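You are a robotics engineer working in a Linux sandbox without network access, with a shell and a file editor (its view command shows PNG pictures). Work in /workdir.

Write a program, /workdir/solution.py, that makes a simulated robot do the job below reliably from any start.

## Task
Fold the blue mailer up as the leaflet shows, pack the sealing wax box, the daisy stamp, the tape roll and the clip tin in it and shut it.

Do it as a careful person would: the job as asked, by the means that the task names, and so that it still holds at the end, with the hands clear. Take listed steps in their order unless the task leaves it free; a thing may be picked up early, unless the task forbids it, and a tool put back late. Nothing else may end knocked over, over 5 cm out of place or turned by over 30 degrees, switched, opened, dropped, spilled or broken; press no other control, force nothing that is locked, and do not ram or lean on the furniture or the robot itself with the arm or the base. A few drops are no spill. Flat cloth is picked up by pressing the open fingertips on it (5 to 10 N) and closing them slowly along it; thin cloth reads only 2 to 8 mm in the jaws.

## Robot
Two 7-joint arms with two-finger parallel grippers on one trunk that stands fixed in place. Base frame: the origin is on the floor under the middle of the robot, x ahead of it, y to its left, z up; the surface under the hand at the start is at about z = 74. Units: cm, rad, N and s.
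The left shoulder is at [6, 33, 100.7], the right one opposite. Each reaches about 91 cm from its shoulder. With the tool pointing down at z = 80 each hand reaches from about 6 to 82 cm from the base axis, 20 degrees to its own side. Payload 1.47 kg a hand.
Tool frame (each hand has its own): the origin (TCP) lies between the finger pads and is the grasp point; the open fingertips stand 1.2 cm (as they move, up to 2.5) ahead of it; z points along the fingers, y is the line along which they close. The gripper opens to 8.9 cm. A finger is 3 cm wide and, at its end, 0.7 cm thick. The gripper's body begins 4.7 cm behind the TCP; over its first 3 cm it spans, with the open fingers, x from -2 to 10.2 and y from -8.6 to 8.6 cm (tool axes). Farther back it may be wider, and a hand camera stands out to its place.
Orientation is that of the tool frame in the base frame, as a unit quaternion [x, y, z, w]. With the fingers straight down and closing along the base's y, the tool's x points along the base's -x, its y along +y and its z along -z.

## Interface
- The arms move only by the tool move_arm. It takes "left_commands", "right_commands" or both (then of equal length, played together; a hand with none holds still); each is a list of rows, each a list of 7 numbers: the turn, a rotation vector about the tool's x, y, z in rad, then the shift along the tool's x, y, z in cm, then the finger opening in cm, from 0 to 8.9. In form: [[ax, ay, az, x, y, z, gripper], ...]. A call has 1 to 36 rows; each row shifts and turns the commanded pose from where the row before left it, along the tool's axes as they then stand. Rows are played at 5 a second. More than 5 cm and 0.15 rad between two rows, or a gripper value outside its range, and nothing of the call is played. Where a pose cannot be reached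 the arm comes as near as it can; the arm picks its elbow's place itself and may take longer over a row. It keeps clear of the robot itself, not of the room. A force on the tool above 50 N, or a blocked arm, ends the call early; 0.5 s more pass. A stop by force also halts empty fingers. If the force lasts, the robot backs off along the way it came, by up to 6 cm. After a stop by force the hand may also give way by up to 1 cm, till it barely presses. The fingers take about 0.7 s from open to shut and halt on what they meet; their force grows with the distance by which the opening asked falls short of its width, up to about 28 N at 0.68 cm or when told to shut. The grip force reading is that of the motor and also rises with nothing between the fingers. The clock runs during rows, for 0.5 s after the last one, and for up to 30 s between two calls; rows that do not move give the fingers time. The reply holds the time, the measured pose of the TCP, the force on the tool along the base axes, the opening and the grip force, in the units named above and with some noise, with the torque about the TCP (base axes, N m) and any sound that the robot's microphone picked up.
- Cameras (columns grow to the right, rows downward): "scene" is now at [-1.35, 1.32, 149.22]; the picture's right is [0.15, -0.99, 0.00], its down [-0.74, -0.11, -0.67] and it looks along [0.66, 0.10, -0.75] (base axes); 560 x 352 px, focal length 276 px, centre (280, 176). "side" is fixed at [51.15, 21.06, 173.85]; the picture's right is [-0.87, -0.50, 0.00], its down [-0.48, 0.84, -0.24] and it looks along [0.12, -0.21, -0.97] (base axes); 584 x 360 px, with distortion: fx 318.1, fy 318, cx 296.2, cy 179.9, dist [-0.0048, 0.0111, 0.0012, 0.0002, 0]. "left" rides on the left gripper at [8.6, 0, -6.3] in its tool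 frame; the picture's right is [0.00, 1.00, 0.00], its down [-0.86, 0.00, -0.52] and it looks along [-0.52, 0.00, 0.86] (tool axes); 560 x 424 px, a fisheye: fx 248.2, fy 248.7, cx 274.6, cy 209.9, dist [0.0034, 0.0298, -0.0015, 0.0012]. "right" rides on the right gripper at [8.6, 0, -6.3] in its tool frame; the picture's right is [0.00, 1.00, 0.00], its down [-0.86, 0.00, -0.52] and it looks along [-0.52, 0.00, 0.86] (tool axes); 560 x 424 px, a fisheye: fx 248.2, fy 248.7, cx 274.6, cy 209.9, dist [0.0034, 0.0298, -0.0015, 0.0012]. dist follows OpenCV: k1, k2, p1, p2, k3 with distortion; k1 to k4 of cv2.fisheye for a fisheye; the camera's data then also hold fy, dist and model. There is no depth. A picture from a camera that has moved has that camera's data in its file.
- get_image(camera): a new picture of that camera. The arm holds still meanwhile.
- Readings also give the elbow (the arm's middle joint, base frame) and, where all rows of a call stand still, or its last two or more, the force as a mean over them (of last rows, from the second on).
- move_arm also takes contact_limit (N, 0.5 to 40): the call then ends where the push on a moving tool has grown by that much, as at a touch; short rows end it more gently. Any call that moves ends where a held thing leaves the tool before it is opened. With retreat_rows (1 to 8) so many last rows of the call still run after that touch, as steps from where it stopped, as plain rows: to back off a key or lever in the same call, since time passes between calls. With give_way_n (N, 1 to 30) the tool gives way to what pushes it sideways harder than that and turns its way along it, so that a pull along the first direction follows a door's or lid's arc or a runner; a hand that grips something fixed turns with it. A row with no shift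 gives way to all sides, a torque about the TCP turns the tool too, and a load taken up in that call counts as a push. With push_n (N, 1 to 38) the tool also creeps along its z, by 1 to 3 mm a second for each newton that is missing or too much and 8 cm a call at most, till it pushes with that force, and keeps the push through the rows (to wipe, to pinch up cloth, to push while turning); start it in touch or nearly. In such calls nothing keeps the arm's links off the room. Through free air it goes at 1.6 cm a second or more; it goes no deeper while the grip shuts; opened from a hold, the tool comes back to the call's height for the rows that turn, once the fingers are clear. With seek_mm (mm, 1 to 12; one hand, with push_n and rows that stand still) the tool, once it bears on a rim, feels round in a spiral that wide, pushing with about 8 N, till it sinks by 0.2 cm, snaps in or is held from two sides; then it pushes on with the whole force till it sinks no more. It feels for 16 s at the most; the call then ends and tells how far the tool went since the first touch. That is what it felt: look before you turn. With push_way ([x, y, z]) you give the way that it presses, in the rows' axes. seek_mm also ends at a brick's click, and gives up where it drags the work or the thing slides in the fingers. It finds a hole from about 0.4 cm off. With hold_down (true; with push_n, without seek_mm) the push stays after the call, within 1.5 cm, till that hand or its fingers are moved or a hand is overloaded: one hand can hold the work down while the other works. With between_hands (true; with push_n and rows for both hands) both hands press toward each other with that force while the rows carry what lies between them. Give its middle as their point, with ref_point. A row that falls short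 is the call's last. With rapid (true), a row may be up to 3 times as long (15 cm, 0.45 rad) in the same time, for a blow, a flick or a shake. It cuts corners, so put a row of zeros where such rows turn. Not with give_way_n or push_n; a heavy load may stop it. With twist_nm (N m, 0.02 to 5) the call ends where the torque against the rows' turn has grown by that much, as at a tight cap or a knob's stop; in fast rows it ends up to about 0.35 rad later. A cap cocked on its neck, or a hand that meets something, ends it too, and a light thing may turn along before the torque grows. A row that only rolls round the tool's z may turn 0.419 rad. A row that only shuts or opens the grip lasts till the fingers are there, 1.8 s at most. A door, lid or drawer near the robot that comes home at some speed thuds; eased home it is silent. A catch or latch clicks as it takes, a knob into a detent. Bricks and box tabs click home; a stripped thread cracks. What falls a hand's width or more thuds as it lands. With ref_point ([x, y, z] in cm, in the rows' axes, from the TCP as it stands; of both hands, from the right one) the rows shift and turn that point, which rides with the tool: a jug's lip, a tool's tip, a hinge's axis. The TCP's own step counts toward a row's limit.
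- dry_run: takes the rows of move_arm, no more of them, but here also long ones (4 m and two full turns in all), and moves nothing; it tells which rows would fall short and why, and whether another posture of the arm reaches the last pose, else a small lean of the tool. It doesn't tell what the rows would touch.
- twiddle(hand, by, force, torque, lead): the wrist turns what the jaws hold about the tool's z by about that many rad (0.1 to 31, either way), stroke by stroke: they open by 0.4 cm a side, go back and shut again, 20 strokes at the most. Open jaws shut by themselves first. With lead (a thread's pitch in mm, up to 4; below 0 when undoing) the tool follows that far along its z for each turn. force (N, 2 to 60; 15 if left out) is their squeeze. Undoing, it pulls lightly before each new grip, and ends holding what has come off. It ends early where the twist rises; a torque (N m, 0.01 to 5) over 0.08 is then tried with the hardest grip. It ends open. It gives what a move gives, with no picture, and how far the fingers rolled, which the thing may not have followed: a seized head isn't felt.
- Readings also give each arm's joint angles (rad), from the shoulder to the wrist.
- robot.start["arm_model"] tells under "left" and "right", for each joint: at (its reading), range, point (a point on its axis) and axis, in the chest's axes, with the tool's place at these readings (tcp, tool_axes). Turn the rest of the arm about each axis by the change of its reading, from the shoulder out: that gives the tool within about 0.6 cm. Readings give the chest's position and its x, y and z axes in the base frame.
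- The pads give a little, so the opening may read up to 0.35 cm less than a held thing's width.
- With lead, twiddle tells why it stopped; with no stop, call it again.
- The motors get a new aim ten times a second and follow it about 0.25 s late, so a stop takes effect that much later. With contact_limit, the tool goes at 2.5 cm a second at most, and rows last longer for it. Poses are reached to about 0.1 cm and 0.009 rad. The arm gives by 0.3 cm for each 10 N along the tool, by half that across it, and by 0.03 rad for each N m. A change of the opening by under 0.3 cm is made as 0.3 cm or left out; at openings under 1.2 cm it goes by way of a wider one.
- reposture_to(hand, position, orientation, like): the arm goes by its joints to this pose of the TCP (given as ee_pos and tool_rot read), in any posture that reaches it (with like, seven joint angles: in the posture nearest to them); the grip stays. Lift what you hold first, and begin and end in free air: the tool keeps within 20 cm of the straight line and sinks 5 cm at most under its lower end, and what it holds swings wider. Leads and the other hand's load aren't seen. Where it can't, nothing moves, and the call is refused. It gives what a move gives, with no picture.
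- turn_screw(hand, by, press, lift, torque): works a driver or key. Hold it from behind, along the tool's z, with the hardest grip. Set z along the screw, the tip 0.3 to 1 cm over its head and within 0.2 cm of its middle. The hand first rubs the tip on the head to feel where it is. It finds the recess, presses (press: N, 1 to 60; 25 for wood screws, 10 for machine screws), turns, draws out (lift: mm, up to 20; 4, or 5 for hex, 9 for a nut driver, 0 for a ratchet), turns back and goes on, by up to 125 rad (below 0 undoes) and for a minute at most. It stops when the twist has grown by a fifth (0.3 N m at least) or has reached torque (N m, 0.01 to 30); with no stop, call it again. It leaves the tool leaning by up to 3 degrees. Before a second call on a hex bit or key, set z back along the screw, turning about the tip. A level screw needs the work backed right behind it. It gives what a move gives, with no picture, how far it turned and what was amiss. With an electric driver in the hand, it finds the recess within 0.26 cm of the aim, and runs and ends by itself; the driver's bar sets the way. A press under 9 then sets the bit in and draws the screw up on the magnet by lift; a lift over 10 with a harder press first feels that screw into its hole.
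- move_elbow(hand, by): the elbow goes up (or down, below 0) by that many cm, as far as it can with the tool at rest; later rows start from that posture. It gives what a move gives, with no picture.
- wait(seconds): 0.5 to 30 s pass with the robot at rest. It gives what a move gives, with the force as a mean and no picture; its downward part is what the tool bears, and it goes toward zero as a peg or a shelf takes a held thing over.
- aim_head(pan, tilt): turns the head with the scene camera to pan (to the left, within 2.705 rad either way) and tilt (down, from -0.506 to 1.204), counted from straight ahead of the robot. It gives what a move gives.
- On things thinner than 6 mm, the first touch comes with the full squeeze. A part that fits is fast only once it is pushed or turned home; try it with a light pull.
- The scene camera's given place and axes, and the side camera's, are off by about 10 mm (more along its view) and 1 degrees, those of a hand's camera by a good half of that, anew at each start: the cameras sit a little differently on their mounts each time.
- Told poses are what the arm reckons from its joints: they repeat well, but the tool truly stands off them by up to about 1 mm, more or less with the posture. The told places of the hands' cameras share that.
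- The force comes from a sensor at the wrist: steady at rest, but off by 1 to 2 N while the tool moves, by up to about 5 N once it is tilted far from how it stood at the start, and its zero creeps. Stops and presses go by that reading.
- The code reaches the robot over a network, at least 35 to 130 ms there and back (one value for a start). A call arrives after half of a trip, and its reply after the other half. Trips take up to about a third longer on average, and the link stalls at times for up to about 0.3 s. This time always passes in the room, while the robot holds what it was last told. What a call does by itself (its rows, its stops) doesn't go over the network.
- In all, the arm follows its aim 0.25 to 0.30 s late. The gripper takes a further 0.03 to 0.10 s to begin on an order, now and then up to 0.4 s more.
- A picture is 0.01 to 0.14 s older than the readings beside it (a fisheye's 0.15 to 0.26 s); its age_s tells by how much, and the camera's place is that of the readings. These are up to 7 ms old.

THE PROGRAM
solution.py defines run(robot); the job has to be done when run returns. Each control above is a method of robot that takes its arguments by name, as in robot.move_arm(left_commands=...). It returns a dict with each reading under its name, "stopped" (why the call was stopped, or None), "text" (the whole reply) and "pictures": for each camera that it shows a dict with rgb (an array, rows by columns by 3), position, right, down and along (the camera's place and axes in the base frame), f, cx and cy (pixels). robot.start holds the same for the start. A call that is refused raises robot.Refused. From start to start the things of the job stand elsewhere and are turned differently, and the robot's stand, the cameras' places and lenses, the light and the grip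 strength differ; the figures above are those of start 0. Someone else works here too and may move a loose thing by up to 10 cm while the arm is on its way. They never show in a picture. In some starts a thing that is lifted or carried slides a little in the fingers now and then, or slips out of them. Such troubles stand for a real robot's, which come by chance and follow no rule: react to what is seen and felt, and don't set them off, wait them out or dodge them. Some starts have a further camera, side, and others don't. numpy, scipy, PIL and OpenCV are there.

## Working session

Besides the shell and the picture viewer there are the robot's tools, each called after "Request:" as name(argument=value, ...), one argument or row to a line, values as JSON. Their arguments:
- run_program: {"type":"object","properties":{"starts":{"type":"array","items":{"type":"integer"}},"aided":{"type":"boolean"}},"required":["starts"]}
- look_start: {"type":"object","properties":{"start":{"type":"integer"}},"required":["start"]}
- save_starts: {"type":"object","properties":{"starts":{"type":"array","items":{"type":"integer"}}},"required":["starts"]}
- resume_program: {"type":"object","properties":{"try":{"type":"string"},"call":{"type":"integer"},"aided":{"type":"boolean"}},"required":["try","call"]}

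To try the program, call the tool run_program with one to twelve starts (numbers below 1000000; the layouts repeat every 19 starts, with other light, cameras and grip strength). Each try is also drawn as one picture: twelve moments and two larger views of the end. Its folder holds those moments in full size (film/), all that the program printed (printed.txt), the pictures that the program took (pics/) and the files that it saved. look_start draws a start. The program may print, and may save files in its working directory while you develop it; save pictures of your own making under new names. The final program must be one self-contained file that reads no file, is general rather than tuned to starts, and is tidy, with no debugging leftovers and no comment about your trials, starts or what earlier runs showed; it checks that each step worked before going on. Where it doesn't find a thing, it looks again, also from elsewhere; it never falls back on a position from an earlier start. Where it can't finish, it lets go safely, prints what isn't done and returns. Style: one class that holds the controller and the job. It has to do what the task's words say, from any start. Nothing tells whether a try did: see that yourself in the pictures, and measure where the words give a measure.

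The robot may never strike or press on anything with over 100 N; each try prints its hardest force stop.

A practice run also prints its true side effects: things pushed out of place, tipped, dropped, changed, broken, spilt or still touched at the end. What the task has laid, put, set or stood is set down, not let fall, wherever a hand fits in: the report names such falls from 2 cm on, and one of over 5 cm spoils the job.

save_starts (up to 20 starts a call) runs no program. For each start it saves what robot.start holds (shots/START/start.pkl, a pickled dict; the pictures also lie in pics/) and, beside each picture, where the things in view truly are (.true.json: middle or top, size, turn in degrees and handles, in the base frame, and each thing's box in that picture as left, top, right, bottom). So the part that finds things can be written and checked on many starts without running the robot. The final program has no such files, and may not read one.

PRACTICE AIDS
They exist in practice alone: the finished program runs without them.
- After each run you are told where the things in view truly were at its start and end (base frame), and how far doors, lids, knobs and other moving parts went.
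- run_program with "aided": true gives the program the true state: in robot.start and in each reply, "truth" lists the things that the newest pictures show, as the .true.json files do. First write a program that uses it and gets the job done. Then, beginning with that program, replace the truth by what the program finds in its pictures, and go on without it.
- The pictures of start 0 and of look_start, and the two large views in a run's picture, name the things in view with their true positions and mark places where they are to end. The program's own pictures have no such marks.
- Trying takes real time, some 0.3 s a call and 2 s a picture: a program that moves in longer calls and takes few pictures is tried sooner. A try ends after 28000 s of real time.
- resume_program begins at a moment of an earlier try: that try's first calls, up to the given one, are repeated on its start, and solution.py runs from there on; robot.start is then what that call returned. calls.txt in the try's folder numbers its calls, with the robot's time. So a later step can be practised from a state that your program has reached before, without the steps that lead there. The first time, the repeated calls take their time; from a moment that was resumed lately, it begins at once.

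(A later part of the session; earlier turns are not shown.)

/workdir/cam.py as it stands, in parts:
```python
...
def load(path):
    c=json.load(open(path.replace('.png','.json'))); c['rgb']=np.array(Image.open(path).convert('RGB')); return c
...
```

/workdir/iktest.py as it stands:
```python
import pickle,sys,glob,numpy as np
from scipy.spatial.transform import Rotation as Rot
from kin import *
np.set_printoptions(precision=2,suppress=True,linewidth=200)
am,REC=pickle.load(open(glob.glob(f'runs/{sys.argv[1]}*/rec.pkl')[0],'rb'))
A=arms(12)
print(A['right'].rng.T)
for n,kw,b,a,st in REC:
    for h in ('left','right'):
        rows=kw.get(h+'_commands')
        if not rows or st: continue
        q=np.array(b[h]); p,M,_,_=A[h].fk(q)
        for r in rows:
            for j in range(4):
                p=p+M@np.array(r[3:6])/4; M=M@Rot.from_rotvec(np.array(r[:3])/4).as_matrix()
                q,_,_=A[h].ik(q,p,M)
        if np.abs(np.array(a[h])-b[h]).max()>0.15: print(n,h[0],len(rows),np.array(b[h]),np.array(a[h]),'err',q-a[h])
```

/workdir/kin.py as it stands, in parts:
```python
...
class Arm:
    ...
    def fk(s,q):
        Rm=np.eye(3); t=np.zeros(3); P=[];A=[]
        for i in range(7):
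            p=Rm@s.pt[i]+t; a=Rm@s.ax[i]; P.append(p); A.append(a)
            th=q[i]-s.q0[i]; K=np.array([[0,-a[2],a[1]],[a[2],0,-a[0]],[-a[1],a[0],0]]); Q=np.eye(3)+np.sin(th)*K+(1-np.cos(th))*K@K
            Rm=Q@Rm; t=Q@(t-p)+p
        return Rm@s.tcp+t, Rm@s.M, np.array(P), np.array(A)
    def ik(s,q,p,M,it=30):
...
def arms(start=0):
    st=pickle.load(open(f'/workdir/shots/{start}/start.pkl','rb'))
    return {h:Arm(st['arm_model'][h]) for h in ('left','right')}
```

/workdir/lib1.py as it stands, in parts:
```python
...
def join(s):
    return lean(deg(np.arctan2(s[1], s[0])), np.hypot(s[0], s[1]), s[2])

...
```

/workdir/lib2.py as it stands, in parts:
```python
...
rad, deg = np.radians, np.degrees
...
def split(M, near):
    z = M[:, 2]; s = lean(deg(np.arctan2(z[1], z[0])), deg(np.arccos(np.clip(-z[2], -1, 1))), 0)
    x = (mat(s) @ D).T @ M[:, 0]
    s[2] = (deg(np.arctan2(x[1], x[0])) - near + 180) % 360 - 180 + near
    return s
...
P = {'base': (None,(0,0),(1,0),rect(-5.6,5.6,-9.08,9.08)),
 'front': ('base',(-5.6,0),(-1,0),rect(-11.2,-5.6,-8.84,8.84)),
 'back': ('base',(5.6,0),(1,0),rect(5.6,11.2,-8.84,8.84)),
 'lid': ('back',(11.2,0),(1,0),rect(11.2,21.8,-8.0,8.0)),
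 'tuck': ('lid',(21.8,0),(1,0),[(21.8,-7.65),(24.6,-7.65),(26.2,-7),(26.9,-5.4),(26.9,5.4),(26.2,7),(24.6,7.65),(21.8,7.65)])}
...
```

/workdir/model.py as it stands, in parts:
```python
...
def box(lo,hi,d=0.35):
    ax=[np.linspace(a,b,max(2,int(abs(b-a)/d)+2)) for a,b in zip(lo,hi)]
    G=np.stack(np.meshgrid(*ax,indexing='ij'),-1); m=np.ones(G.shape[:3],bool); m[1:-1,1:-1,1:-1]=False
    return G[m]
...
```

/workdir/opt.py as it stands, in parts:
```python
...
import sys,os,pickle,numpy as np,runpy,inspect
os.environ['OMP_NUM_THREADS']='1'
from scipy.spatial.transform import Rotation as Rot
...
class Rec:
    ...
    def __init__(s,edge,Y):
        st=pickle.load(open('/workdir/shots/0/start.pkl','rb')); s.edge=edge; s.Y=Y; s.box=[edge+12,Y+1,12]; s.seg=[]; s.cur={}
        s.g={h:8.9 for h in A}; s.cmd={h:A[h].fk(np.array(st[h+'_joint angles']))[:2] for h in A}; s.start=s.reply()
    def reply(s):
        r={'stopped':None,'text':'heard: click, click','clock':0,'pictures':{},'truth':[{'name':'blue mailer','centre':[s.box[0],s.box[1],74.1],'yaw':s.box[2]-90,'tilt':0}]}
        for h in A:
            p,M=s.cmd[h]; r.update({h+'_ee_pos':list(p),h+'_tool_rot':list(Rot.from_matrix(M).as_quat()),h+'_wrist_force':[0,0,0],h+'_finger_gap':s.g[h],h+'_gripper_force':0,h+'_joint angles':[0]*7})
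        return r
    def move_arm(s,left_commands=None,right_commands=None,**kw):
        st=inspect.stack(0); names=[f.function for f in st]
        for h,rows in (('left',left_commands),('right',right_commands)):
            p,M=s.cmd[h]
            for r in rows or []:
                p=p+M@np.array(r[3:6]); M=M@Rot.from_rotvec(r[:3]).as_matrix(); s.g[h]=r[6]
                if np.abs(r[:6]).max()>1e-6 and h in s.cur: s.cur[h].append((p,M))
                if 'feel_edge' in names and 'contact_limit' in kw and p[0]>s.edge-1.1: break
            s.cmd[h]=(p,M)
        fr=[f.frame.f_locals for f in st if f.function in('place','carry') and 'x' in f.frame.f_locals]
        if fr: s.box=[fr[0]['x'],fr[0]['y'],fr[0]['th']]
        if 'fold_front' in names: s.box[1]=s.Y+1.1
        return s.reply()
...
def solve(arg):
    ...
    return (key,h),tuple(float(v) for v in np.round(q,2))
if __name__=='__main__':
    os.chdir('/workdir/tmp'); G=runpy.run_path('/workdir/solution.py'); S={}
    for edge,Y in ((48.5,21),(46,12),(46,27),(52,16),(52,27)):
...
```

```bash
cd /workdir && python3 - <<'E'
import pickle,numpy as np
for i in range(19):
    s=pickle.load(open(f'shots/{i}/start.pkl','rb'))
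    if i==0: print([k for k in s]); print(s['arm_model']['left']); print(s['arm_model'].keys())
    print(i,s['chest position'],s['chest axes'][0],s['head pan, tilt'],np.round(s['arm_model']['left']['point'][0],1),list(s['pictures']), s['left_ee_pos'], s['right_ee_pos'])
E
```

```text
['stopped', 'text', 'clock', 'left_ee_pos', 'left_tool_rot', 'left_wrist_force', 'left_moment', 'left_finger_gap', 'left_gripper_force', 'left_joint angles', 'left_elbow', 'right_ee_pos', 'right_tool_rot', 'right_wrist_force', 'right_moment', 'right_finger_gap', 'right_gripper_force', 'right_joint angles', 'right_elbow', 'chest position', 'chest axes', 'head pan, tilt', 'pictures', 'arm_model']
{'at': [1.63974, -0.45955, -1.20934, 2.07031, -0.44995, 1.27426, -2.53282], 'range': [[-3.05433, 3.05433], [-2.02458, 2.05949], [-3.05433, 3.05433], [-0.05236, 3.15905], [-3.05433, 3.05433], [-1.65806, 3.10669], [-3.05433, 3.05433]], 'point': [[6.0, 33.0, 0.0], [6.0, 33.0, 0.0], [6.9, 45.97, 26.26], [11.68, 43.97, 27.08], [42.17, 26.86, 23.78], [42.17, 26.86, 23.78], [48.42, 22.53, 14.08]], 'axis': [[0.0, 0.0, -1.0], [0.9976, -0.0689, 0.0], [-0.0306, -0.4425, -0.8962], [0.4105, 0.812, -0.4149], [-0.7854, 0.546, 0.2915], [0.5712, 0.8208, 0.0013], [-0.0014, -0.0006, 1.0]], 'slides': [False, False, False, False, False, False, False], 'tcp': [48.44, 22.54, -0.9], 'tool_axes': [[-1.0, -0.0009, -0.0014], [-0.0009, 1.0, 0.0006], [0.0014, 0.0006, -1.0]]}
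dict_keys(['left', 'right'])
0 [-0.01, 0.0, 100.71] [1.0, -0.0004, 0.0] [0.148, 0.843] [ 6. 33.  0.] ['scene', 'right', 'left', 'side'] [48.47, 22.51, 99.79] [58.0, -28.06, 100.08]
1 [-0.02, 0.01, 100.69] [1.0, -0.0004, 0.0] [-0.012, 0.881] [ 6. 33.  0.] ['scene', 'right', 'left', 'side'] [44.06, 14.07, 98.43] [55.21, -29.38, 97.98]
2 [-0.0, 0.01, 100.7] [1.0, -0.0004, 0.0] [0.115, 0.885] [ 6. 33.  0.] ['scene', 'right', 'left', 'side'] [49.24, 20.67, 97.5] [41.97, -19.51, 106.2]
3 [-0.0, 0.01, 100.71] [1.0, -0.0004, 0.0] [-0.014, 0.834] [ 6. 33.  0.] ['scene', 'right', 'left', 'side'] [43.6, 22.29, 99.48] [44.61, -23.3, 101.01]
4 [-0.01, -0.01, 100.71] [1.0, 0.0, 0.0] [0.07, 0.857] [ 6. 33.  0.] ['scene', 'right', 'left', 'side'] [41.71, 20.16, 105.34] [45.41, -66.34, 98.39]
5 [0.01, -0.02, 100.71] [1.0, -0.0004, 0.0] [0.211, 0.838] [ 6. 33.  0.] ['scene', 'right', 'left', 'side'] [46.23, 18.19, 99.93] [44.09, -14.09, 103.58]
6 [-0.01, -0.0, 100.71] [1.0, -0.0004, 0.0] [-0.209, 0.689] [ 6. 33.  0.] ['scene', 'right', 'left', 'side'] [42.81, 17.53, 107.03] [54.25, -22.43, 97.52]
7 [-0.01, 0.0, 100.69] [1.0, -0.0004, 0.0] [-0.127, 0.86] [ 6. 33.  0.] ['scene', 'right', 'left', 'side'] [37.39, 11.58, 108.02] [48.97, -30.8, 103.04]
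8 [-0.0, -0.01, 100.7] [1.0, -0.0004, 0.0] [0.202, 0.855] [ 6. 33.  0.] ['scene', 'right', 'left', 'side'] [44.26, 27.68, 99.01] [44.43, -12.96, 104.87]
9 [0.01, 0.0, 100.69] [1.0, -0.0004, 0.0] [-0.094, 0.885] [ 6. 33.  0.] ['scene', 'right', 'left', 'side'] [47.25, 22.63, 100.38] [42.32, -18.73, 103.07]
10 [-0.0, -0.02, 100.71] [1.0, -0.0004, 0.0] [0.213, 0.824] [ 6. 33.  0.] ['scene', 'right', 'left', 'side'] [40.14, 22.99, 108.03] [45.01, -10.72, 100.44]
11 [0.0, 0.0, 100.7] [1.0, -0.0004, 0.0] [-0.072, 0.888] [ 6. 33.  0.] ['scene', 'right', 'left', 'side'] [43.7, 15.18, 100.54] [42.94, -17.14, 106.47]
12 [-0.0, 0.01, 100.71] [1.0, -0.0004, 0.0] [0.031, 0.873] [ 6. 33.  0.] ['scene', 'right', 'left', 'side'] [36.76, 13.4, 107.66] [42.61, -18.07, 104.3]
13 [0.01, 0.01, 100.72] [1.0, -0.0004, 0.0] [-0.065, 0.876] [ 6. 33.  0.] ['scene', 'right', 'left', 'side'] [42.98, 17.13, 107.45] [33.06, -62.55, 97.58]
14 [-0.01, -0.0, 100.7] [1.0, -0.0004, 0.0] [0.309, 0.703] [ 6. 33.  0.] ['scene', 'right', 'left', 'side'] [46.66, 25.03, 98.62] [48.01, -62.93, 99.65]
15 [-0.01, 0.0, 100.71] [1.0, -0.0004, 0.0] [0.262, 0.85] [ 6. 33.  0.] ['scene', 'right', 'left', 'side'] [41.67, 20.16, 107.99] [44.66, -12.16, 99.68]
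16 [0.01, -0.0, 100.7] [1.0, -0.0004, 0.0] [0.01, 0.862] [ 6. 33.  0.] ['scene', 'right', 'left', 'side'] [41.41, 20.67, 104.64] [41.26, -21.1, 103.19]
17 [0.0, -0.01, 100.7] [1.0, -0.0004, 0.0] [0.175, 0.864] [ 6. 33.  0.] ['scene', 'right', 'left', 'side'] [40.7, 21.94, 107.55] [44.47, -12.86, 101.13]
18 [-0.01, -0.0, 100.7] [1.0, -0.0004, 0.0] [0.117, 0.853] [ 6. 33.  0.] ['scene', 'right', 'left', 'side'] [42.0, 19.47, 107.67] [44.68, -12.0, 105.0]
```

```bash
cd /workdir && mkdir -p old && mv lib0.py lib1.py iktest.py old/ && cp lib2.py steps.py exp.py opt.py post.py fake.py old/
cat > a_head.py <<'E'
"""Folds the blue mailer, packs the four gifts into it and shuts it.

Places on the mailer are given in its own frame (u, v, z), in cm: the origin is the middle of its
floor on the table, u runs toward the lid and v to the left. Angles are in degrees. A tool attitude
is a triple: the lean from straight down toward x and toward y, and the heading of the tool's x.
A waypoint is (TCP position, attitude, finger opening).
"""
import cv2
import numpy as np
from scipy.optimize import least_squares
from scipy.spatial import cKDTree
from scipy.spatial.transform import Rotation

LEFT, RIGHT = 'left', 'right'
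HAND = {1: LEFT, -1: RIGHT}
DOWN, AHEAD = (0, 0, -1), (1, 0, 0)
FLIP = np.diag([1.0, -1.0, -1.0])
REST = {LEFT: ((42, 36, 104), (0, 0, 0), (-0.08, -0.4, 0, 2.25, 0, 1.29, -0.08)),
        RIGHT: ((45, -8, 104), (0, 0, 30), (0.57, -0.05, 0, 1.92, 0, 1.28, 0.05))}
# Spheres (x, y, z in the tool frame, radius) that cover a shut gripper and its camera.
GRIPPER = np.array([(0, 0, 1.2, 1.6), (0, 0, -2, 2), (0, 2.5, -6.5, 3), (0, -2.5, -6.5, 3), (9, 0, -8, 2),
                    (-4.5, 0, -11, 2.5), (0, 0, -13, 5.3)])


def sin(a):
    return np.sin(np.radians(a))


def cos(a):
    return np.cos(np.radians(a))


def turn(axis, angle):
    return Rotation.from_euler(axis, angle, degrees=True).as_matrix()


def unit(v):
    return np.asarray(v, float) / np.linalg.norm(v)


def fingertip(gap):
    """How far the fingertips stand ahead of the TCP at this opening."""
    return np.sqrt(5.5 ** 2 - (gap / 2 - 0.9) ** 2) - 3.0


def lean(azimuth, tilt, heading=None):
    """The attitude that points `tilt` off straight down, toward `azimuth`."""
    return np.array([tilt * cos(azimuth), tilt * sin(azimuth), azimuth if heading is None else heading])


def tool_axes(attitude):
    x, y, heading = attitude
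    return Rotation.from_rotvec(np.radians([y, -x, 0])).as_matrix() @ turn('z', heading) @ FLIP


def attitude_of(axes, near=0):
    """The inverse of tool_axes, with the heading taken within half a turn of `near`."""
    z = axes[:, 2]
    attitude = lean(np.degrees(np.arctan2(z[1], z[0])), np.degrees(np.arccos(np.clip(-z[2], -1, 1))), 0)
    x = (tool_axes(attitude) @ FLIP).T @ axes[:, 0]
    attitude[2] = (np.degrees(np.arctan2(x[1], x[0])) - near + 180) % 360 - 180 + near
    return attitude


def rectangle(u0, u1, v0, v1):
    return [(u0, v0), (u1, v0), (u1, v1), (u0, v1)]


def cut_out():
    """The panels of the blank: (parent, point on the crease, way out from it, outline when flat)."""
    tuck = [(21.8, 7.65), (24.6, 7.65), (26.2, 7), (26.9, 5.4)]
    ear = [(5.8, 8.84), (11, 8.84), (11, 11.2), (9.5, 13.8), (5.8, 13.8)]
    wing = [(11.35, 7.9), (11.6, 9), (12.3, 10.1), (13.3, 11.1), (14.6, 12), (16, 12.8), (19.75, 12.8), (21.4, 7.9)]
    panels = {'floor': (None, (0, 0), (1, 0), rectangle(-5.6, 5.6, -9.08, 9.08)),
              'front': ('floor', (-5.6, 0), (-1, 0), rectangle(-11.2, -5.6, -8.84, 8.84)),
              'back': ('floor', (5.6, 0), (1, 0), rectangle(5.6, 11.2, -8.84, 8.84)),
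              'lid': ('back', (11.2, 0), (1, 0), rectangle(11.2, 21.8, -8, 8)),
              'tuck': ('lid', (21.8, 0), (1, 0), tuck + [(u, -v) for u, v in tuck[::-1]])}
    for s, side in HAND.items():
        for name, parent, crease, outline in (
                ('front ear', 'front', 8.84, [(-u, v) for u, v in ear]),
                ('back ear', 'back', 8.84, ear),
                ('wall', 'floor', 9.08, rectangle(-5.55, 5.55, 9.08, 14.78)),
                ('wall top', side + ' wall', 14.78, rectangle(-5.4, 5.4, 14.78, 15.26)),
                ('inner wall', side + ' wall top', 15.26, [(-5.3, 15.26), (5.3, 15.26), (5, 20.7), (-5, 20.7)]),
                ('lid wing', 'lid', 7.9, wing)):
            panels[f'{side} {name}'] = (parent, (0, s * crease), (0, s), [(u, s * v) for u, v in outline])
    return panels


PANELS = cut_out()


def fold(angles):
    """Where each panel lies at these crease angles, as a 4 x 4 transform of the flat blank."""
    frames = {}
    for name, (parent, point, way, _) in PANELS.items():
        own = np.eye(4)
        own[:3, :3] = Rotation.from_rotvec(np.radians(angles.get(name, 0)) * np.array([way[1], -way[0], 0])).as_matrix()
        own[:3, 3] = (*point, 0) - own[:3, :3] @ (*point, 0) + (0, 0, 0 if parent else 0.09)
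        frames[name] = frames[parent] @ own if parent else own
    return frames


def on_panel(angles, name, u, v):
    """A point on the outside of a panel, and the way that a push there folds it."""
    frame = fold(angles)[name]
    return (frame @ (u, v, -0.09, 1))[:3], frame[:3, 2]


class Unfinished(Exception):
    """A step could not be done."""


E
cat > b_motion.py <<'E'
class MailerJob:
    def __init__(self, robot):
        self.robot = robot
        self.reading = robot.start
        self.arms = robot.start['arm_model']
        self.chest = np.array(robot.start['chest position'])
        self.pose = {hand: self.measured_pose(hand, 0) for hand in (LEFT, RIGHT)}
        self.gap = {hand: min(8.9, robot.start[hand + '_finger_gap']) for hand in (LEFT, RIGHT)}
        self.random = np.random.default_rng(0)
        self.table = 74.0
        self.left_bound = 55.0
        self.angles = {}
        self.set_frame((60, 20), 0)

    # ---- Moving the arms

    def call(self, name, **arguments):
        reply = getattr(self.robot, name)(**arguments)
        if 'left_ee_pos' in reply:
            self.reading = reply
        return reply

    def measured_pose(self, hand, near):
        axes = Rotation.from_quat(self.reading[hand + '_tool_rot']).as_matrix()
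        return np.array(self.reading[hand + '_ee_pos'], float), attitude_of(axes, near)

    @staticmethod
    def subdivide(paths, step, swing):
        """Cuts paths that are played together into rows of at most `step` cm and `swing` rad."""
        rows = [[path[0]] for path in paths]
        for i in range(1, max(map(len, paths))):
            legs = [(row[-1], path[min(i, len(path) - 1)]) for row, path in zip(rows, paths)]
            size = max(max(np.linalg.norm(b[0] - a[0]) / step, np.radians(np.linalg.norm(b[1] - a[1])) / swing)
                       for a, b in legs)
            count = max(1, int(np.ceil(size - 1e-6)))
            for row, (a, b) in zip(rows, legs):
                row += [(a[0] + (b[0] - a[0]) * t, a[1] + (b[1] - a[1]) * t, b[2]) for t in np.arange(1, count + 1) / count]
        return rows

    def move_both(self, paths, step=4.0, swing=0.14, **options):
        """Takes each hand in `paths` through its waypoints; returns the last reply."""
        dense = dict(zip(paths, self.subdivide([[self.here(hand), *path] for hand, path in paths.items()], step, swing)))
        for first in range(0, max(map(len, dense.values())) - 1, 36):
            commands = {}
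            for hand, points in dense.items():
                part = points[first:first + 37]
                commands[hand + '_commands'] = rows = []
                for (p, a, _), (q, b, gap) in zip(part, part[1:]):
                    back = tool_axes(a).T
                    rows.append([float(x) for x in (*Rotation.from_matrix(back @ tool_axes(b)).as_rotvec(), *back @ (q - p), gap)])
            reply = self.call('move_arm', **commands, **options)
            short = 'short' in reply['text']
            if reply['stopped'] or short:
                break
        for hand, points in dense.items():
            place, attitude, self.gap[hand] = points[-1]
            got = self.measured_pose(hand, (self.pose[hand][1][2] + attitude[2]) / 2)
            astray = np.linalg.norm(got[0] - place) > 0.45 or np.linalg.norm(got[1] - attitude) > 2.5
            free = np.linalg.norm(reply[hand + '_wrist_force']) < 3
            self.pose[hand] = got if reply['stopped'] or short or (free and astray) else (place, attitude)
        if short or (reply['stopped'] and 'contact_limit' not in options):
            raise Unfinished('an arm was stopped or fell short')
        return reply

    def move(self, hand, path, **options):
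        return self.move_both({hand: path}, **options)

    def here(self, hand, shift=(0, 0, 0), gap=None):
        place, attitude = self.pose[hand]
        return place + shift, attitude, self.gap[hand] if gap is None else gap

    def chain(self, hand, joints):
        """TCP, tool axes, joint points and joint axes for each row of joint angles."""
        arm = self.arms[hand]
        axes, shift = np.tile(np.eye(3), (len(joints), 1, 1)), np.tile(self.chest, (len(joints), 1))
        points, shafts = [], []
        for i in range(7):
            points.append(axes @ arm['point'][i] + shift)
            shafts.append(axes @ unit(arm['axis'][i]))
            own = Rotation.from_rotvec(shafts[i] * (joints[:, i:i + 1] - arm['at'][i])).as_matrix()
            axes, shift = own @ axes, np.einsum('nij,nj->ni', own, shift - points[i]) + points[i]
        return axes @ arm['tcp'] + shift, axes @ np.transpose(arm['tool_axes']), np.stack(points, 1), np.stack(shafts, 1)

    def follow(self, hand, joints, waypoint, rounds):
        """Brings each row of joint angles to a waypoint by least joint motion, as the arm does."""
        low, high = np.transpose(self.arms[hand]['range'])
        goal = tool_axes(waypoint[1])
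        for _ in range(rounds):
            tcp, axes, points, shafts = self.chain(hand, joints)
            miss = np.c_[(waypoint[0] - tcp) / 30, Rotation.from_matrix(goal @ axes.transpose(0, 2, 1)).as_rotvec()]
            slope = np.concatenate([np.cross(shafts, tcp[:, None] - points) / 30, shafts], 2)
            room = np.minimum(joints - low, high - joints)
            eased = slope * np.clip(room / 0.4, 0.05, 1)[..., None]
            change = (eased @ np.linalg.solve(slope.transpose(0, 2, 1) @ eased + 2e-3 * np.eye(6), miss[..., None]))[..., 0]
            joints = np.clip(joints + change / np.maximum(1, np.abs(change).max(1, keepdims=True) / 0.3), low, high)
        ease = np.linalg.svd(slope, compute_uv=False)[:, -1]
        return joints, 30 * np.linalg.norm(miss, axis=1), room.min(1), ease, points

    def swing_cost(self, hand, start, end):
        """How near a joint-space move comes to the mailer and the table, and how far it bows out."""
        card = cKDTree(self.card_points())
        ends = [self.chain(hand, joints)[0] for joints in (start, end)]
        cost = np.zeros(len(start))
        for t in np.linspace(0, 1, 12):
            tcp, axes, _, _ = self.chain(hand, start + (end - start) * t)
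            balls = tcp[:, None] + GRIPPER[:, :3] @ axes.transpose(0, 2, 1)
            clear = (np.minimum(card.query(balls)[0], balls[..., 2] - self.table - 2) - GRIPPER[:, 3]).min(1)
            bow = np.linalg.norm(tcp - ends[0] - (ends[1] - ends[0]) * t, axis=1)
            cost = np.maximum(cost, 0.6 * np.maximum(0, 3 - clear) + 0.3 * np.maximum(0, bow - 14) + 0.02 * bow)
        return cost + 0.1 * np.linalg.norm(end - start, axis=1)

    def postures(self, hand, path):
        """Joint angles for the first waypoint, best first for playing the whole path and leaving again."""
        rest = np.array(REST[hand][2])
        seeds = rest + self.random.normal(size=(200, 7)) * (0.7, 0.5, 0.7, 0.3, 0.9, 0.3, 0.9)
        seeds[::3, 5] -= 2.1
        first = joints = self.follow(hand, seeds, path[0], 40)[0]
        side, cost = (1 if hand == LEFT else -1), np.zeros((6, len(seeds)))
        for waypoint in self.subdivide([path], 2.5, 0.09)[0]:
            joints, miss, room, ease, points = self.follow(hand, joints, waypoint, 3)
            elbow = points[:, 3]
            cost = np.maximum(cost, [3 * (miss - 0.1), 3 * (0.5 - room), 12 * (0.17 - ease),
                                     0.3 * (points[..., 1].max(1) + 7 - self.left_bound),
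                                     0.1 * (14 - side * elbow[:, 1]), 0.1 * (self.table + 24 - elbow[:, 2])])
        now, rests = (np.tile(q, (len(seeds), 1)) for q in (self.reading[hand + '_joint angles'], rest))
        cost = np.r_[cost, [self.swing_cost(hand, now, first), self.swing_cost(hand, joints, rests)]]
        order = np.argsort(cost.sum(0))
        self.plan_note = cost[:, order[0]]
        return first[order]

    def reposture(self, hand, waypoint, postures):
        place, attitude = waypoint[:2]
        for joints in postures:
            try:
                self.call('reposture_to', hand=hand, position=[float(x) for x in place], like=[float(x) for x in joints],
                          orientation=[float(x) for x in Rotation.from_matrix(tool_axes(attitude)).as_quat()])
            except self.robot.Refused:
                continue
            self.pose[hand] = self.measured_pose(hand, attitude[2])
            return
        raise Unfinished(f'the {hand} arm found no way to its next place')

    def ready(self, hand, path):
        """Takes the hand to the start of a path, in a posture from which the arm can play all of it."""
        self.reposture(hand, path[0], self.postures(hand, path)[:40:5])

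    def rest(self, *hands):
        for hand in hands:
            self.reposture(hand, REST[hand], [REST[hand][2]] * 4)

    # ---- The mailer's frame

    def set_frame(self, middle, heading):
        self.origin = np.array([middle[0], middle[1], self.table])
        self.heading = heading
        self.frame = turn('z', heading)

    def card_points(self):
        """Points about 1 cm apart on all panels, in the base frame."""
        points = []
        for name, frame in fold(self.angles).items():
            outline = np.array(PANELS[name][3])
            u, v = np.meshgrid(*(np.linspace(a, b, int(b - a) + 2) for a, b in zip(outline.min(0), outline.max(0))))
            points.append(np.c_[u.ravel(), v.ravel()] @ frame[:3, :2].T + frame[:3, 3])
        return np.concatenate(points) @ self.frame.T + self.origin

    def at(self, place, attitude, gap=0.0, spot=(0, 0, 0)):
        """The waypoint that puts a spot of the fingertips (tool axes, from their middle) at a place on the mailer."""
        attitude = self.frame @ attitude + (0, 0, self.heading)
        tip = np.add(spot, (0, 0, fingertip(gap)))
        return self.origin + self.frame @ place - tool_axes(attitude) @ tip, attitude, gap

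    def touch(self, place, attitude, way=DOWN):
        """The waypoint that puts the corner of the shut fingertips that is foremost along `way` at a place."""
        x, y, _ = tool_axes(attitude).T @ unit(way)
        return self.at(place, attitude, 0.0, (1.5 * np.tanh(8 * x), 0.45 * np.tanh(4 * y), 0))

E
cat > c_vision.py <<'E'
E
cat > d_steps.py <<'E'
    # ---- Folding

    def feel_edge(self):
        """Finds the table's front edge by running a finger against it."""
        x, attitude = self.origin[0] - 19, lean(0, 0, 90)
        low = self.table - 1.5 + fingertip(0)
        self.move(RIGHT, [(np.array([x, -12, z]), attitude, 0) for z in (90, low)])
        reply = self.move(RIGHT, [self.here(RIGHT, (16, 0, 0))], step=0.5, contact_limit=4)
        self.edge = reply['right_ee_pos'][0] + 1.1
        self.move(RIGHT, [self.here(RIGHT, (-2, 0, 0)), self.here(RIGHT, (-2, 0, 18))])
        self.rest(RIGHT)

    def slide(self, x, y, heading):
        """Drags the blank over the table with a fingertip on each of its side wings."""
        def fingers(z):
            leans = {1: lean(-60, 12, -90), -1: lean(70, 35, 90)}
            return {HAND[s]: self.touch((0, 14 * s, z), self.frame.T @ a - (0, 0, self.heading)) for s, a in leans.items()}

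        def path(stages):
            return {hand: [stage[hand] for stage in stages] for hand in (LEFT, RIGHT)}

        start = np.array([*self.origin[:2], self.heading])
        way = ((x, y, heading) - start) * 1.22
        above, down, drag = [fingers(14), fingers(0.8)], [fingers(-0.3)] * 2, []
        count = int(np.ceil(max(np.linalg.norm(way[:2]) / 0.8, abs(way[2]) / 3)))
        for t in np.arange(1, count + 1) / count:
            self.set_frame((start + way * t)[:2], start[2] + way[2] * t)
            drag.append(fingers(-0.3))
        leave = [fingers(1.5), fingers(12)]
        for hand, whole in path(above + drag + leave).items():
            self.ready(hand, whole)
        self.move_both(path(above))
        self.move_both(path(down), step=0.4)
        self.move_both(path(drag + leave))
        self.rest(LEFT, RIGHT)

    def crease_back(self):
        """Pins the back wall down and tips the floor up against it, which leaves the back crease half set."""
        def pin(u, z):
            return self.touch((u, 3, z), lean(180, 20, 0))

        def hook(u, z, v=-3.5):
            return self.touch((u, v, z), lean(25, 35), AHEAD)

        def lift(a):
            return self.touch((5.6 - 15 * cos(a), -3.5, 15 * sin(a)), lean(25, np.interp(a, (0, 90), (35, 55))), (1, 0, 0.3))

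        unpin = [pin(9.7, 2), pin(9.7, 10), pin(4.2, 18)]
        arc = [lift(a) for a in (*np.linspace(-5, 95, 15), *np.linspace(95, 20, 8))] + [hook(-16, 3), hook(-16, 14, -13.5)]
        self.ready(LEFT, [pin(9.2, 9), *unpin])
        self.ready(RIGHT, [hook(-15, 8), hook(-14, -1.8), *arc])
        self.move_both({LEFT: [pin(9.2, 0.8)], RIGHT: [hook(-14, -1.8)]})
        self.move_both({LEFT: [pin(9.2, -0.5)] * 2, RIGHT: [hook(-9.8, -1.8)] * 2}, step=1.5)
        self.move(RIGHT, arc)
        self.move(LEFT, unpin)
        self.rest(LEFT, RIGHT)

    def behind(self, angle, radius=None, v=None):
        """The right fingertips against the outside of the back wall or lid, which stand at `angle`."""
        if radius is None:
            knots = (28, 45, 62, 77, 88, 98, 115, 135, 165)
            radius = np.interp(angle, knots, (12, 11.5, 10.5, 8.7, 7, 5.5, 5.1, 5, 5))
            v = np.interp(angle, knots, (-10.4, -10.4, -10.2, -9.2, -7.6, -6.8, -6.5, -6, -5.5))
        azimuth = np.interp(angle, (45, 85), (85, 105)) - self.heading
        attitude = lean(azimuth, np.interp(angle, (90, 150), (70, 45)), azimuth - 90)
        return self.touch((5.6 + radius * cos(angle), v, radius * sin(angle)), attitude, (-sin(angle), 0, cos(angle)))

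    def fold_back(self, raised=38):
        """Presses the raised floor down, which lifts the lid, then pushes the back wall over from behind."""
        def pin(a, off):
            place = (5.6 - 7.1 * cos(a) + off * sin(a), -5, 7.1 * sin(a) + off * cos(a))
            return self.touch(place, lean(0, 52 - a, -90), (-sin(a), 0, -cos(a)))

        def shifted(waypoint, shift):
            return waypoint[0] + shift, *waypoint[1:]

        down = [pin(a, 0.3) for a in np.linspace(raised, 3, 9)] + [pin(0, 0), pin(0, -0.45)]
        beside, away = self.behind(28, 12, -19), self.behind(65, 7, -20)
        over = [self.behind(a) for a in np.linspace(28, 161, 29)]
        back = [self.behind(a, 5, -7) for a in np.linspace(150, 70, 7)] + [away]
        self.ready(LEFT, [pin(raised, 12), pin(raised, 2), *down, pin(0, 12)])
        self.ready(RIGHT, [shifted(beside, (-8, -6, 16)), beside, *over, *back, shifted(away, (-8, -6, 14))])
        self.move_both({LEFT: [pin(raised, 2)], RIGHT: [shifted(beside, (0, 0, 6))]})
        self.move(LEFT, down)
        self.move(RIGHT, [beside, over[0]], step=2.5)
        self.move(RIGHT, over[1:])
        self.call('wait', seconds=5)
        self.move(RIGHT, back)
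        self.move_both({LEFT: [pin(0, 1.5), pin(0, 12)], RIGHT: [shifted(away, (0, 0, 2)), shifted(away, (-8, -6, 14))]})
        self.angles.update(back=85, lid=-10)
        self.rest(LEFT, RIGHT)

    def pin_floor(self, u):
        """The left hand presses the floor on to the table; returns the way out again."""
        def pin(z, back=0):
            return self.touch((u - back, 4.5, z), lean(-90, 20, 90))

        above = [pin(16, 4), pin(7, 1), pin(0.8)]
        self.ready(LEFT, above + above[::-1])
        self.move(LEFT, above)
        self.move(LEFT, [pin(-0.6)] * 2, step=0.7)
        return [pin(2), pin(8, 1), pin(18, 4)]

    def before(self, angle):
        """The right fingertips against the outside of the front wall, which stands at `angle`."""
        attitude = lean(20, np.interp(angle, (120, 160), (35, 20)))
        return self.touch((-5.6 - 4.4 * cos(angle), -4.5, 4.4 * sin(angle)), attitude, AHEAD)

    def fold_front(self):
        """Hooks the front wall where it overhangs the table and folds it over."""
        def free(u, v, z):
            return self.touch((u, v, z), lean(20, 35), AHEAD)

        under = [free(-15, -7.5, 8), free(-14, -4.5, -1.8), free(-9.9, -4.5, -1.8)]
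        over = [self.before(a) for a in np.linspace(-20, 158, 20)]
        back = [self.before(a) for a in np.linspace(150, 70, 7)] + [free(-11, -5.5, 5), free(-11, -9.5, 12)]
        self.ready(RIGHT, under + over + back)
        self.move(RIGHT, under + over)
        self.call('wait', seconds=5)
        self.move(RIGHT, back)
        self.angles['front'] = 87
        self.rest(RIGHT)

    def fold_ear(self, s, wall):
        """Folds the ear of the front or back wall on side s (1 left, -1 right) into the box."""
        hand, name, t = HAND[s], f'{HAND[s]} {wall} ear', 1 if wall == 'back' else -1

        def push(angle, off=0, up=0, out=0):
            place, way = on_panel({wall: 84, name: angle}, name, np.interp(angle, (90, 150), (7.8, 6.9)) * t, (12.24 + out) * s)
            attitude = lean(s * np.interp(angle, (0, 50), (-110, -85)), 49, 10 * s) if t > 0 else lean(-62 * s, 26, 0)
            return self.touch(place - off * way + (0, 0, up), attitude, way)

        near = [push(-15, 2, 10, 5), push(-15, 2, 4, 2), push(-15, 1.5)] if t > 0 else [push(0, 2.5, 12), push(-8, 1.5)]
        over = [push(a) for a in np.linspace(-8, 158, 15)]
        back = [push(a) for a in np.linspace(150, 70, 6)] + [push(65, 1, 3, 3), push(65, 1, 16, 3)]
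        self.ready(hand, near + over + back)
        self.move(hand, near + over)
        self.call('wait', seconds=3)
        self.move(hand, back)
        self.angles[name] = 88
        self.rest(hand)

    def square_walls(self):
        """Nudges the front and back walls upright, so that the side wall can be rolled over their ears."""
        free = self.touch((-11, -9.5, 12), lean(20, 35), AHEAD)
        place, attitude, gap = aside = self.behind(62, 7, -20)
        high = place + (-8, -6, 14), attitude, gap
        for near, push in (([free, self.before(58), self.before(75)], [self.before(85), self.before(94)]),
                           ([high, aside, self.behind(62, 6, -7.5), self.behind(75, 6, -7.5)],
                            [self.behind(85, 5.5, -7.3), self.behind(92, 5.2, -7)])):
            self.ready(RIGHT, near + push + near[::-1])
            self.move(RIGHT, near)
            self.move(RIGHT, push, step=0.3)
            self.move(RIGHT, near[::-1])
            self.rest(RIGHT)

    def jaw(self, s, u, out, z, gap, roll=0, tilt=25, finger=1):
        """The tip of the outer (1) or inner (-1) finger `out` cm outside the crease of the side wall s."""
        attitude = attitude_of(turn('y', -tilt) @ turn('x', -s * roll) @ FLIP)
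        return self.at((u, s * (9.08 + out), z), attitude, gap, (0, -finger * s * gap / 2, 0))

    def fold_side(self, s):
        """Raises the side wall s, rolls its inner wall over the ears and presses the tabs into their slots."""
        hand, slant = HAND[s], 35 if s > 0 else 0
        off = 0.5 if slant else 1.0

        def jaw(*arguments, **options):
            return self.jaw(s, *arguments, **options)

        def hook(a, u=-4.4, radius=4.0):
            attitude = attitude_of(turn('y', -35) @ turn('x', -s * slant) @ FLIP)
            return self.at((u, s * (9.08 + radius * cos(a) + off * sin(max(a, 0))), radius * sin(a)), attitude, 0, (1.5, 0, 0))

        under = [hook(50, -7.5, 12), hook(20, -7.5, 6), hook(-28, -7, 4.6), hook(-28, -4.4, 4.6)]
        up = [hook(a) for a in np.linspace(-20, 88, 14)]
        straddle = [jaw(-5.4, off, 8.6, 0, slant, 35, -1), jaw(-5, 0.3, 9.3, 0, 40, 32, -1), jaw(-1.4, -1.6, 9, 4.5, 40, 25, -1),
                    jaw(-0.2, 0.45, 5.3, 4.5, 40)]
        roll = [jaw(-0.2, 0.45, 5, 4.5, 18), jaw(-0.2, 0.4, 4.2, 4), jaw(-0.2, 0.35, 3, 2.9), jaw(-0.2, 0.35, 2.2, 2.7)]
        squeeze = [jaw(-0.2, 0.3 - 0.54 * t, 2.2 + 0.8 * t, 2.7 - 2.7 * t) for t in (0.2, 0.4, 0.6, 0.8, 1)]
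        pinch = [jaw(-0.2, 0.5, 3, 2)] * 2 + [jaw(-0.2, 0.5, 2.4, 2)] + [jaw(-0.2, -0.24, 2.4, 0)] * 4
        on_top = [jaw(-0.2, 0.8, 2.4, 2.2)] * 2 + [jaw(-0.2, 0.8, 8, 2.2), jaw(0.8, -0.3, 8, 0), jaw(0.8, -0.3, 7.2, 0)]
        leave = [jaw(0.8, -0.3, 9, 0), jaw(-0.5, 2, 13, 0)]
        self.ready(hand, under + up + straddle + roll + on_top + leave)
        self.move(hand, under + up)
        self.move(hand, straddle, step=1.0)
        self.move(hand, roll, step=0.7)
        self.move(hand, squeeze)
        for _ in range(3):
            if self.move(hand, pinch)[hand + '_finger_gap'] < 0.8:
                break
        self.move(hand, on_top)
        self.move(hand, [jaw(0.8, -0.3, 5.9, 0)], step=0.3)
        self.move(hand, leave)
        self.angles.update({f'{hand} {name}': 90 for name in ('wall', 'wall top', 'inner wall')})
        self.rest(hand)

    def grip_side(self, s):
        """Takes the finished side wall s between the fingers."""
        path = [self.jaw(s, -0.5, 1.3, 13, 0), self.jaw(s, -0.2, 1.3, 9, 3), self.jaw(s, -0.2, 1.3, 2.6, 3)]
        self.ready(HAND[s], path + path[::-1])
        self.move(HAND[s], path + [self.jaw(s, -0.2, -0.24, 2.6, 0)] * 4)

    def carry(self, s, x, y, heading):
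        """Slides the box by its gripped side wall."""
        self.set_frame((x, y), heading)
        self.move(HAND[s], [self.jaw(s, -0.2, -0.24, 2.6, 0)], step=1.0, swing=0.05)

    def release_side(self, s):
        self.move(HAND[s], [self.jaw(s, -0.2, 1, 2.65, 2.5)] * 3 + [self.jaw(s, -0.2, 1, 9, 2.5), self.jaw(s, -0.5, 2, 13, 2.5)])
        self.rest(HAND[s])

    def fold_lid_wing(self, s):
        """Folds the lid's wing on side s while the other hand holds the lid by its top."""
        hand, other, name = HAND[s], HAND[-s], HAND[s] + ' lid wing'
        stand = {'back': 88, 'lid': -8}

        def grip(up, gap):
            place = on_panel(stand, 'lid', 20.8, -3.8 * s)[0] + (0.1 * up, -0.3 * s * up, up)
            return self.at(place, attitude_of(turn('y', 4) @ tool_axes(lean(90 * s, 35, -90 * s)), -90 * s), gap)

        def push(angle, off=0, up=0, out=0):
            place, way = on_panel({**stand, name: angle}, name, 17.3, (11.4 + out) * s)
            attitude = lean(s * np.interp(angle, (0, 50, 150), (-105, -88, -70)), 42, 10 * s)
            return self.touch(place - off * way + (0, 0, up), attitude, way)

        near = [push(0, 2.5, 10, 3), push(0, 1.5)]
        over = [push(a) for a in np.linspace(0, 162, 15)]
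        back = [push(a) for a in np.linspace(150, 70, 6)] + [push(65, 2, 3, 3), push(65, 2, 12, 3)]
        self.ready(other, [grip(11, 0), grip(0, 0), grip(10, 0)])
        self.move(other, [grip(10, 6)] * 3 + [grip(0, 6)] + [grip(0, 0)] * 5)
        self.ready(hand, near + over + back)
        self.move(hand, near + over)
        self.call('wait', seconds=5)
        self.move(hand, back)
        self.move(other, [grip(0, 4)] * 3 + [grip(10, 4)])
        self.angles[name] = 88
        self.rest(LEFT, RIGHT)
E
cat > dev.py <<'E'


import sys, pickle, time
np.set_printoptions(precision=2, suppress=True, linewidth=200)
L, R = LEFT, RIGHT
LOG = open('log.txt', 'w')
def log(*a): print(*a, file=LOG, flush=True)
fmt = lambda v: '[' + ' '.join(f'{x:.1f}' for x in v) + ']'
class Dev(MailerJob):
    def __init__(self, robot):
        self.n = 0; self.T = {}; self.old = {}
        self.resumed = 'arm_model' not in robot.start or robot.start['clock'] > 1
        if 'arm_model' not in robot.start: robot.start['arm_model'] = ARM_MODEL
        super().__init__(robot); self.keep(robot.start)
    def keep(self, r):
        for t in r.get('truth', []) or []: self.T[t['name']] = t
    def who(self):
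        f = sys._getframe(2)
        while f.f_code.co_name in ('move', 'move_both', 'reposture', 'ready', 'rest', 'call', 'pic'): f = f.f_back
        return f.f_code.co_name
    def tip(self, h):
        M = Rotation.from_quat(self.reading[h + '_tool_rot']).as_matrix()
        p = np.array(self.reading[h + '_ee_pos']) + M[:, 2] * fingertip(self.reading[h + '_finger_gap'])
        return self.frame.T @ (p - self.origin)
    def call(self, name, **kw):
        try: r = super().call(name, **kw)
        except self.robot.Refused as e:
            log('REFUSED', name, str(e)[:200]); raise
        self.n += 1; self.keep(r)
        if name == 'reposture_to':
            h = kw['hand']; d = np.abs(np.array(r[h + '_joint angles']) - kw['like']).max()
            if list(kw['like']) != list(REST[h][2]): log(f"#{self.n} {self.who()} ready {h[0]} {fmt(kw['like'])} off {d:.1f} cost {fmt(self.plan_note)}", r['stopped'] or '')
            elif d > .3 or r['stopped']: log(f'#{self.n} rest {h} off {d:.1f}', r['stopped'])
        if name in ('move_arm', 'wait'):
            self.say(self.who() if name == 'move_arm' else 'wait', [h for h in (L, R) if h + '_commands' in kw])
            extra = [l for l in r['text'].split('\n') if not l.startswith(('clock', 'left_', 'right_', 'chest', 'head pan', 'hardest', 'stops so', 'truth')) and 'joints allow' not in l]
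            if extra: log('   !!', ' / '.join(extra)[:260], [fmt(r[h + '_joint angles']) for h in (L, R) if 'short' in r['text']])
        return r
    def say(self, tag='', hands=(L, R)):
        r = self.reading
        s = ' '.join(f"{h[0].upper()}{fmt(self.tip(h))} F{fmt(self.frame.T @ np.array(r[h + '_wrist_force']))}" + (f" g{r[h + '_finger_gap']}" if r[h + '_finger_gap'] > .05 else '') for h in hands)
        now = {t['name'][12:]: t['now'] for t in r.get('truth', []) if 'now' in t}
        ch = {k: v for k, v in now.items() if abs(v - self.old.get(k, 0)) > 1.4}; self.old.update(ch)
        ang = ', '.join(f"{k} {v:.0f}" for k, v in ch.items()).replace('left ', 'L').replace('right ', 'R').replace(' wall', '')
        m = [t for t in r.get('truth', []) if t['name'] == 'blue mailer']
        ms = f"{fmt(self.frame.T @ (np.array(m[0]['centre']) - self.origin))} y{(m[0]['yaw'] + 90 - self.heading + 180) % 360 - 180:.0f} t{m[0]['tilt']}" if m else ''
        log(f"#{self.n} {tag}: {s} | {ms} {ang}")
    def pic(self, *cams):
        for c in cams: r = self.call('get_image', camera=c)
        return r
    def locate(self, cam='scene'):
        if cam: self.pic(cam)
        m = self.T['blue mailer']
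        self.set_frame(m['centre'], (m['yaw'] + 90 + 90) % 360 - 90)
        log(f'#{self.n} locate', self.origin, self.heading, 'tilt', m['tilt'], 'clock', self.reading['clock'])

def run(robot):
    b = Dev(robot)
    try: main(b)
    except Unfinished as e: log('STOP', e); b.say('STOP'); b.pic('scene', 'side')
E
python3 - <<'E'
import pickle
s=pickle.load(open('/workdir/shots/0/start.pkl','rb'))
open('/workdir/armmodel.py','w').write('ARM_MODEL = '+repr(s['arm_model'])+'\n')
E
cat > exp.py <<'E'

def main(b):
    b.locate(None); b.move_both({h: [b.here(h, gap=0)] for h in (L, R)}); b.rest(L, R); b.feel_edge(); Y = getattr(b.robot, 'Y', 20); b.left_bound = max(Y + 45, 55); log('edge', b.edge)
    def place(dx, th):
        for i in range(3):
            if abs(b.origin[0] - b.edge - dx) < 0.5 and abs(b.heading - th) < 2.5 and abs(b.origin[1] - Y) < 1: break
            b.slide(b.edge + dx, Y, th); b.locate()
    place(3.3, -2)
    b.crease_back(); b.fold_back(); b.locate()
    out = b.pin_floor(0.5); b.fold_front(); b.move(L, out); b.rest(L); b.locate()
    place(2.7, 0)
    out = b.pin_floor(0); b.locate(); b.fold_ear(-1, 'back'); b.locate(); b.fold_ear(-1, 'front'); b.locate()
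    b.square_walls(); b.locate()
    b.fold_side(-1); b.move(L, out); b.rest(L); b.locate()
    Y2 = max(Y - 11, 10)
    b.grip_side(-1); b.carry(-1, b.edge + 2.7, Y2, 0); b.locate()
    b.fold_ear(1, 'back'); b.locate(); b.fold_ear(1, 'front'); b.locate()
    b.fold_side(1); b.locate()
    b.carry(-1, b.edge + 6.0, Y2 + 2, 0); b.release_side(-1); b.locate()
    b.fold_lid_wing(1); b.locate()
    b.fold_lid_wing(-1); b.locate()
    b.pic('side'); b.say()
E
cat > mk <<'E'
cd /workdir; cat a_head.py b_motion.py c_vision.py d_steps.py dev.py armmodel.py exp.py > solution.py; python3 -m py_compile solution.py
E
cat > dry.py <<'E'
"""kinematic dry run: python3 dry.py edge Y [grep]"""
import sys,os,pickle,numpy as np,runpy,inspect,time
os.environ['OMP_NUM_THREADS']='1'
from scipy.spatial.transform import Rotation as Rot
from kin import *
A=arms(0)
class Dry:
    class Refused(Exception): pass
    def __init__(s,edge,Y):
        st=pickle.load(open('/workdir/shots/0/start.pkl','rb')); s.edge=edge; s.Y=Y; s.box=[edge+12,Y+1,12]
        s.q={h:np.array(st[h+'_joint angles']) for h in A}
        s.g={h:8.9 for h in A}; s.cmd={h:A[h].fk(s.q[h])[:2] for h in A}; s.start={**st,**s.reply()}
    def reply(s):
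        r={'stopped':None,'text':'clock','clock':0,'pictures':{},'truth':[{'name':'blue mailer','centre':[s.box[0],s.box[1],74.1],'yaw':s.box[2]-90,'tilt':0}]}
        for h in A:
            p,M=s.cmd[h]; r.update({h+'_ee_pos':list(p),h+'_tool_rot':list(Rot.from_matrix(M).as_quat()),h+'_wrist_force':[0,0,0],h+'_finger_gap':s.g[h],h+'_gripper_force':0,h+'_joint angles':list(s.q[h])})
        return r
    def move_arm(s,left_commands=None,right_commands=None,**kw):
        st=inspect.stack(0); names=[f.function for f in st]
        for h,rows in (('left',left_commands),('right',right_commands)):
            p,M=s.cmd[h]
            for r in rows or []:
                assert np.linalg.norm(r[:3])<=.15 and np.linalg.norm(r[3:6])<=5
                p=p+M@np.array(r[3:6]); M=M@Rot.from_rotvec(r[:3]).as_matrix(); s.g[h]=r[6]
                s.q[h],e,_=A[h].ik(s.q[h],p,M)
                if e>.3: print('   short',names[3:6],h,round(e,1))
                if 'feel_edge' in names and 'contact_limit' in kw and p[0]>s.edge-1.1: break
            s.cmd[h]=(p,M)
        fr=[f.frame.f_locals for f in st if f.function in('slide','carry') and 'x' in f.frame.f_locals]
        if fr: s.box=[fr[0]['x'],fr[0]['y'],fr[0]['heading']]
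        return s.reply()
    def reposture_to(s,hand,position,orientation,like):
        s.cmd[hand]=(np.array(position,float),Rot.from_quat(orientation).as_matrix()); s.q[hand]=A[hand].ik(like,*s.cmd[hand])[0]
        return s.reply()
    def get_image(s,camera): return {'truth':s.reply()['truth']}
    def wait(s,seconds): return s.reply()
def go(a):
    d=f'/workdir/tmp/dry{a[0]}_{a[1]}'; os.makedirs(d,exist_ok=True); os.chdir(d); runpy.run_path('/workdir/solution.py')['run'](Dry(*a))
    out=[]
    for l in open('log.txt'):
        if ' ready ' in l:
            c=np.array(l.split('cost [')[1].split(']')[0].split(),float)
            if (c[:6].sum()>1.0 or c[6:].max()>1.2) if len(sys.argv)<2 else any(k in l for k in sys.argv[1:]): out.append(f'{a} {l.strip()}')
    return '\n'.join(out)
if __name__=='__main__':
    from multiprocessing import Pool
    print('cost: miss room ease wall inner low | in out')
    with Pool(2) as P: print('\n'.join(P.map(go,[(47.8,20),(46,12),(46,27),(52,16),(52,27),(49,24)],1)))
E
./mk && time python3 dry.py
```

```text
cost: miss room ease wall inner low | in out
(47.8, 20) #111 fold_side ready l [0.7 -0.4 -0.9 2.9 1.4 0.4 -1.7] off 0.0 cost [0.0 0.6 0.7 0.0 0.0 0.0 0.4 1.6]
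(46, 12) #111 fold_side ready l [-1.5 -1.1 1.3 3.0 1.9 1.7 -1.6] off 0.0 cost [0.0 0.9 0.0 0.0 0.9 0.0 0.6 0.5]
(46, 27) #111 fold_side ready l [-1.9 -1.1 1.3 2.8 1.7 1.8 -1.8] off 0.0 cost [0.0 0.6 0.0 0.0 1.0 0.0 0.6 0.5]
(52, 16) #82 fold_side ready r [2.1 0.5 -1.3 2.5 -0.1 0.1 1.0] off 0.0 cost [0.1 0.0 0.7 0.0 0.5 0.0 0.4 0.2]
(52, 27) #59 fold_ear ready r [0.3 1.2 0.2 0.7 0.7 1.3 0.4] off 0.0 cost [0.0 0.0 1.4 0.0 0.0 0.0 0.3 0.2]
(52, 27) #128 fold_lid_wing ready l [-0.4 1.1 0.3 0.6 0.4 1.8 0.1] off 0.0 cost [0.0 0.0 1.4 0.0 0.0 0.0 0.4 0.2]
(49, 24) #111 fold_side ready l [0.7 -0.3 -1.0 2.8 1.3 0.5 -1.6] off 0.0 cost [0.0 0.5 0.3 0.0 0.0 0.0 0.4 2.4]
real	0m21.966s
user	0m41.391s
sys	0m0.385s
```

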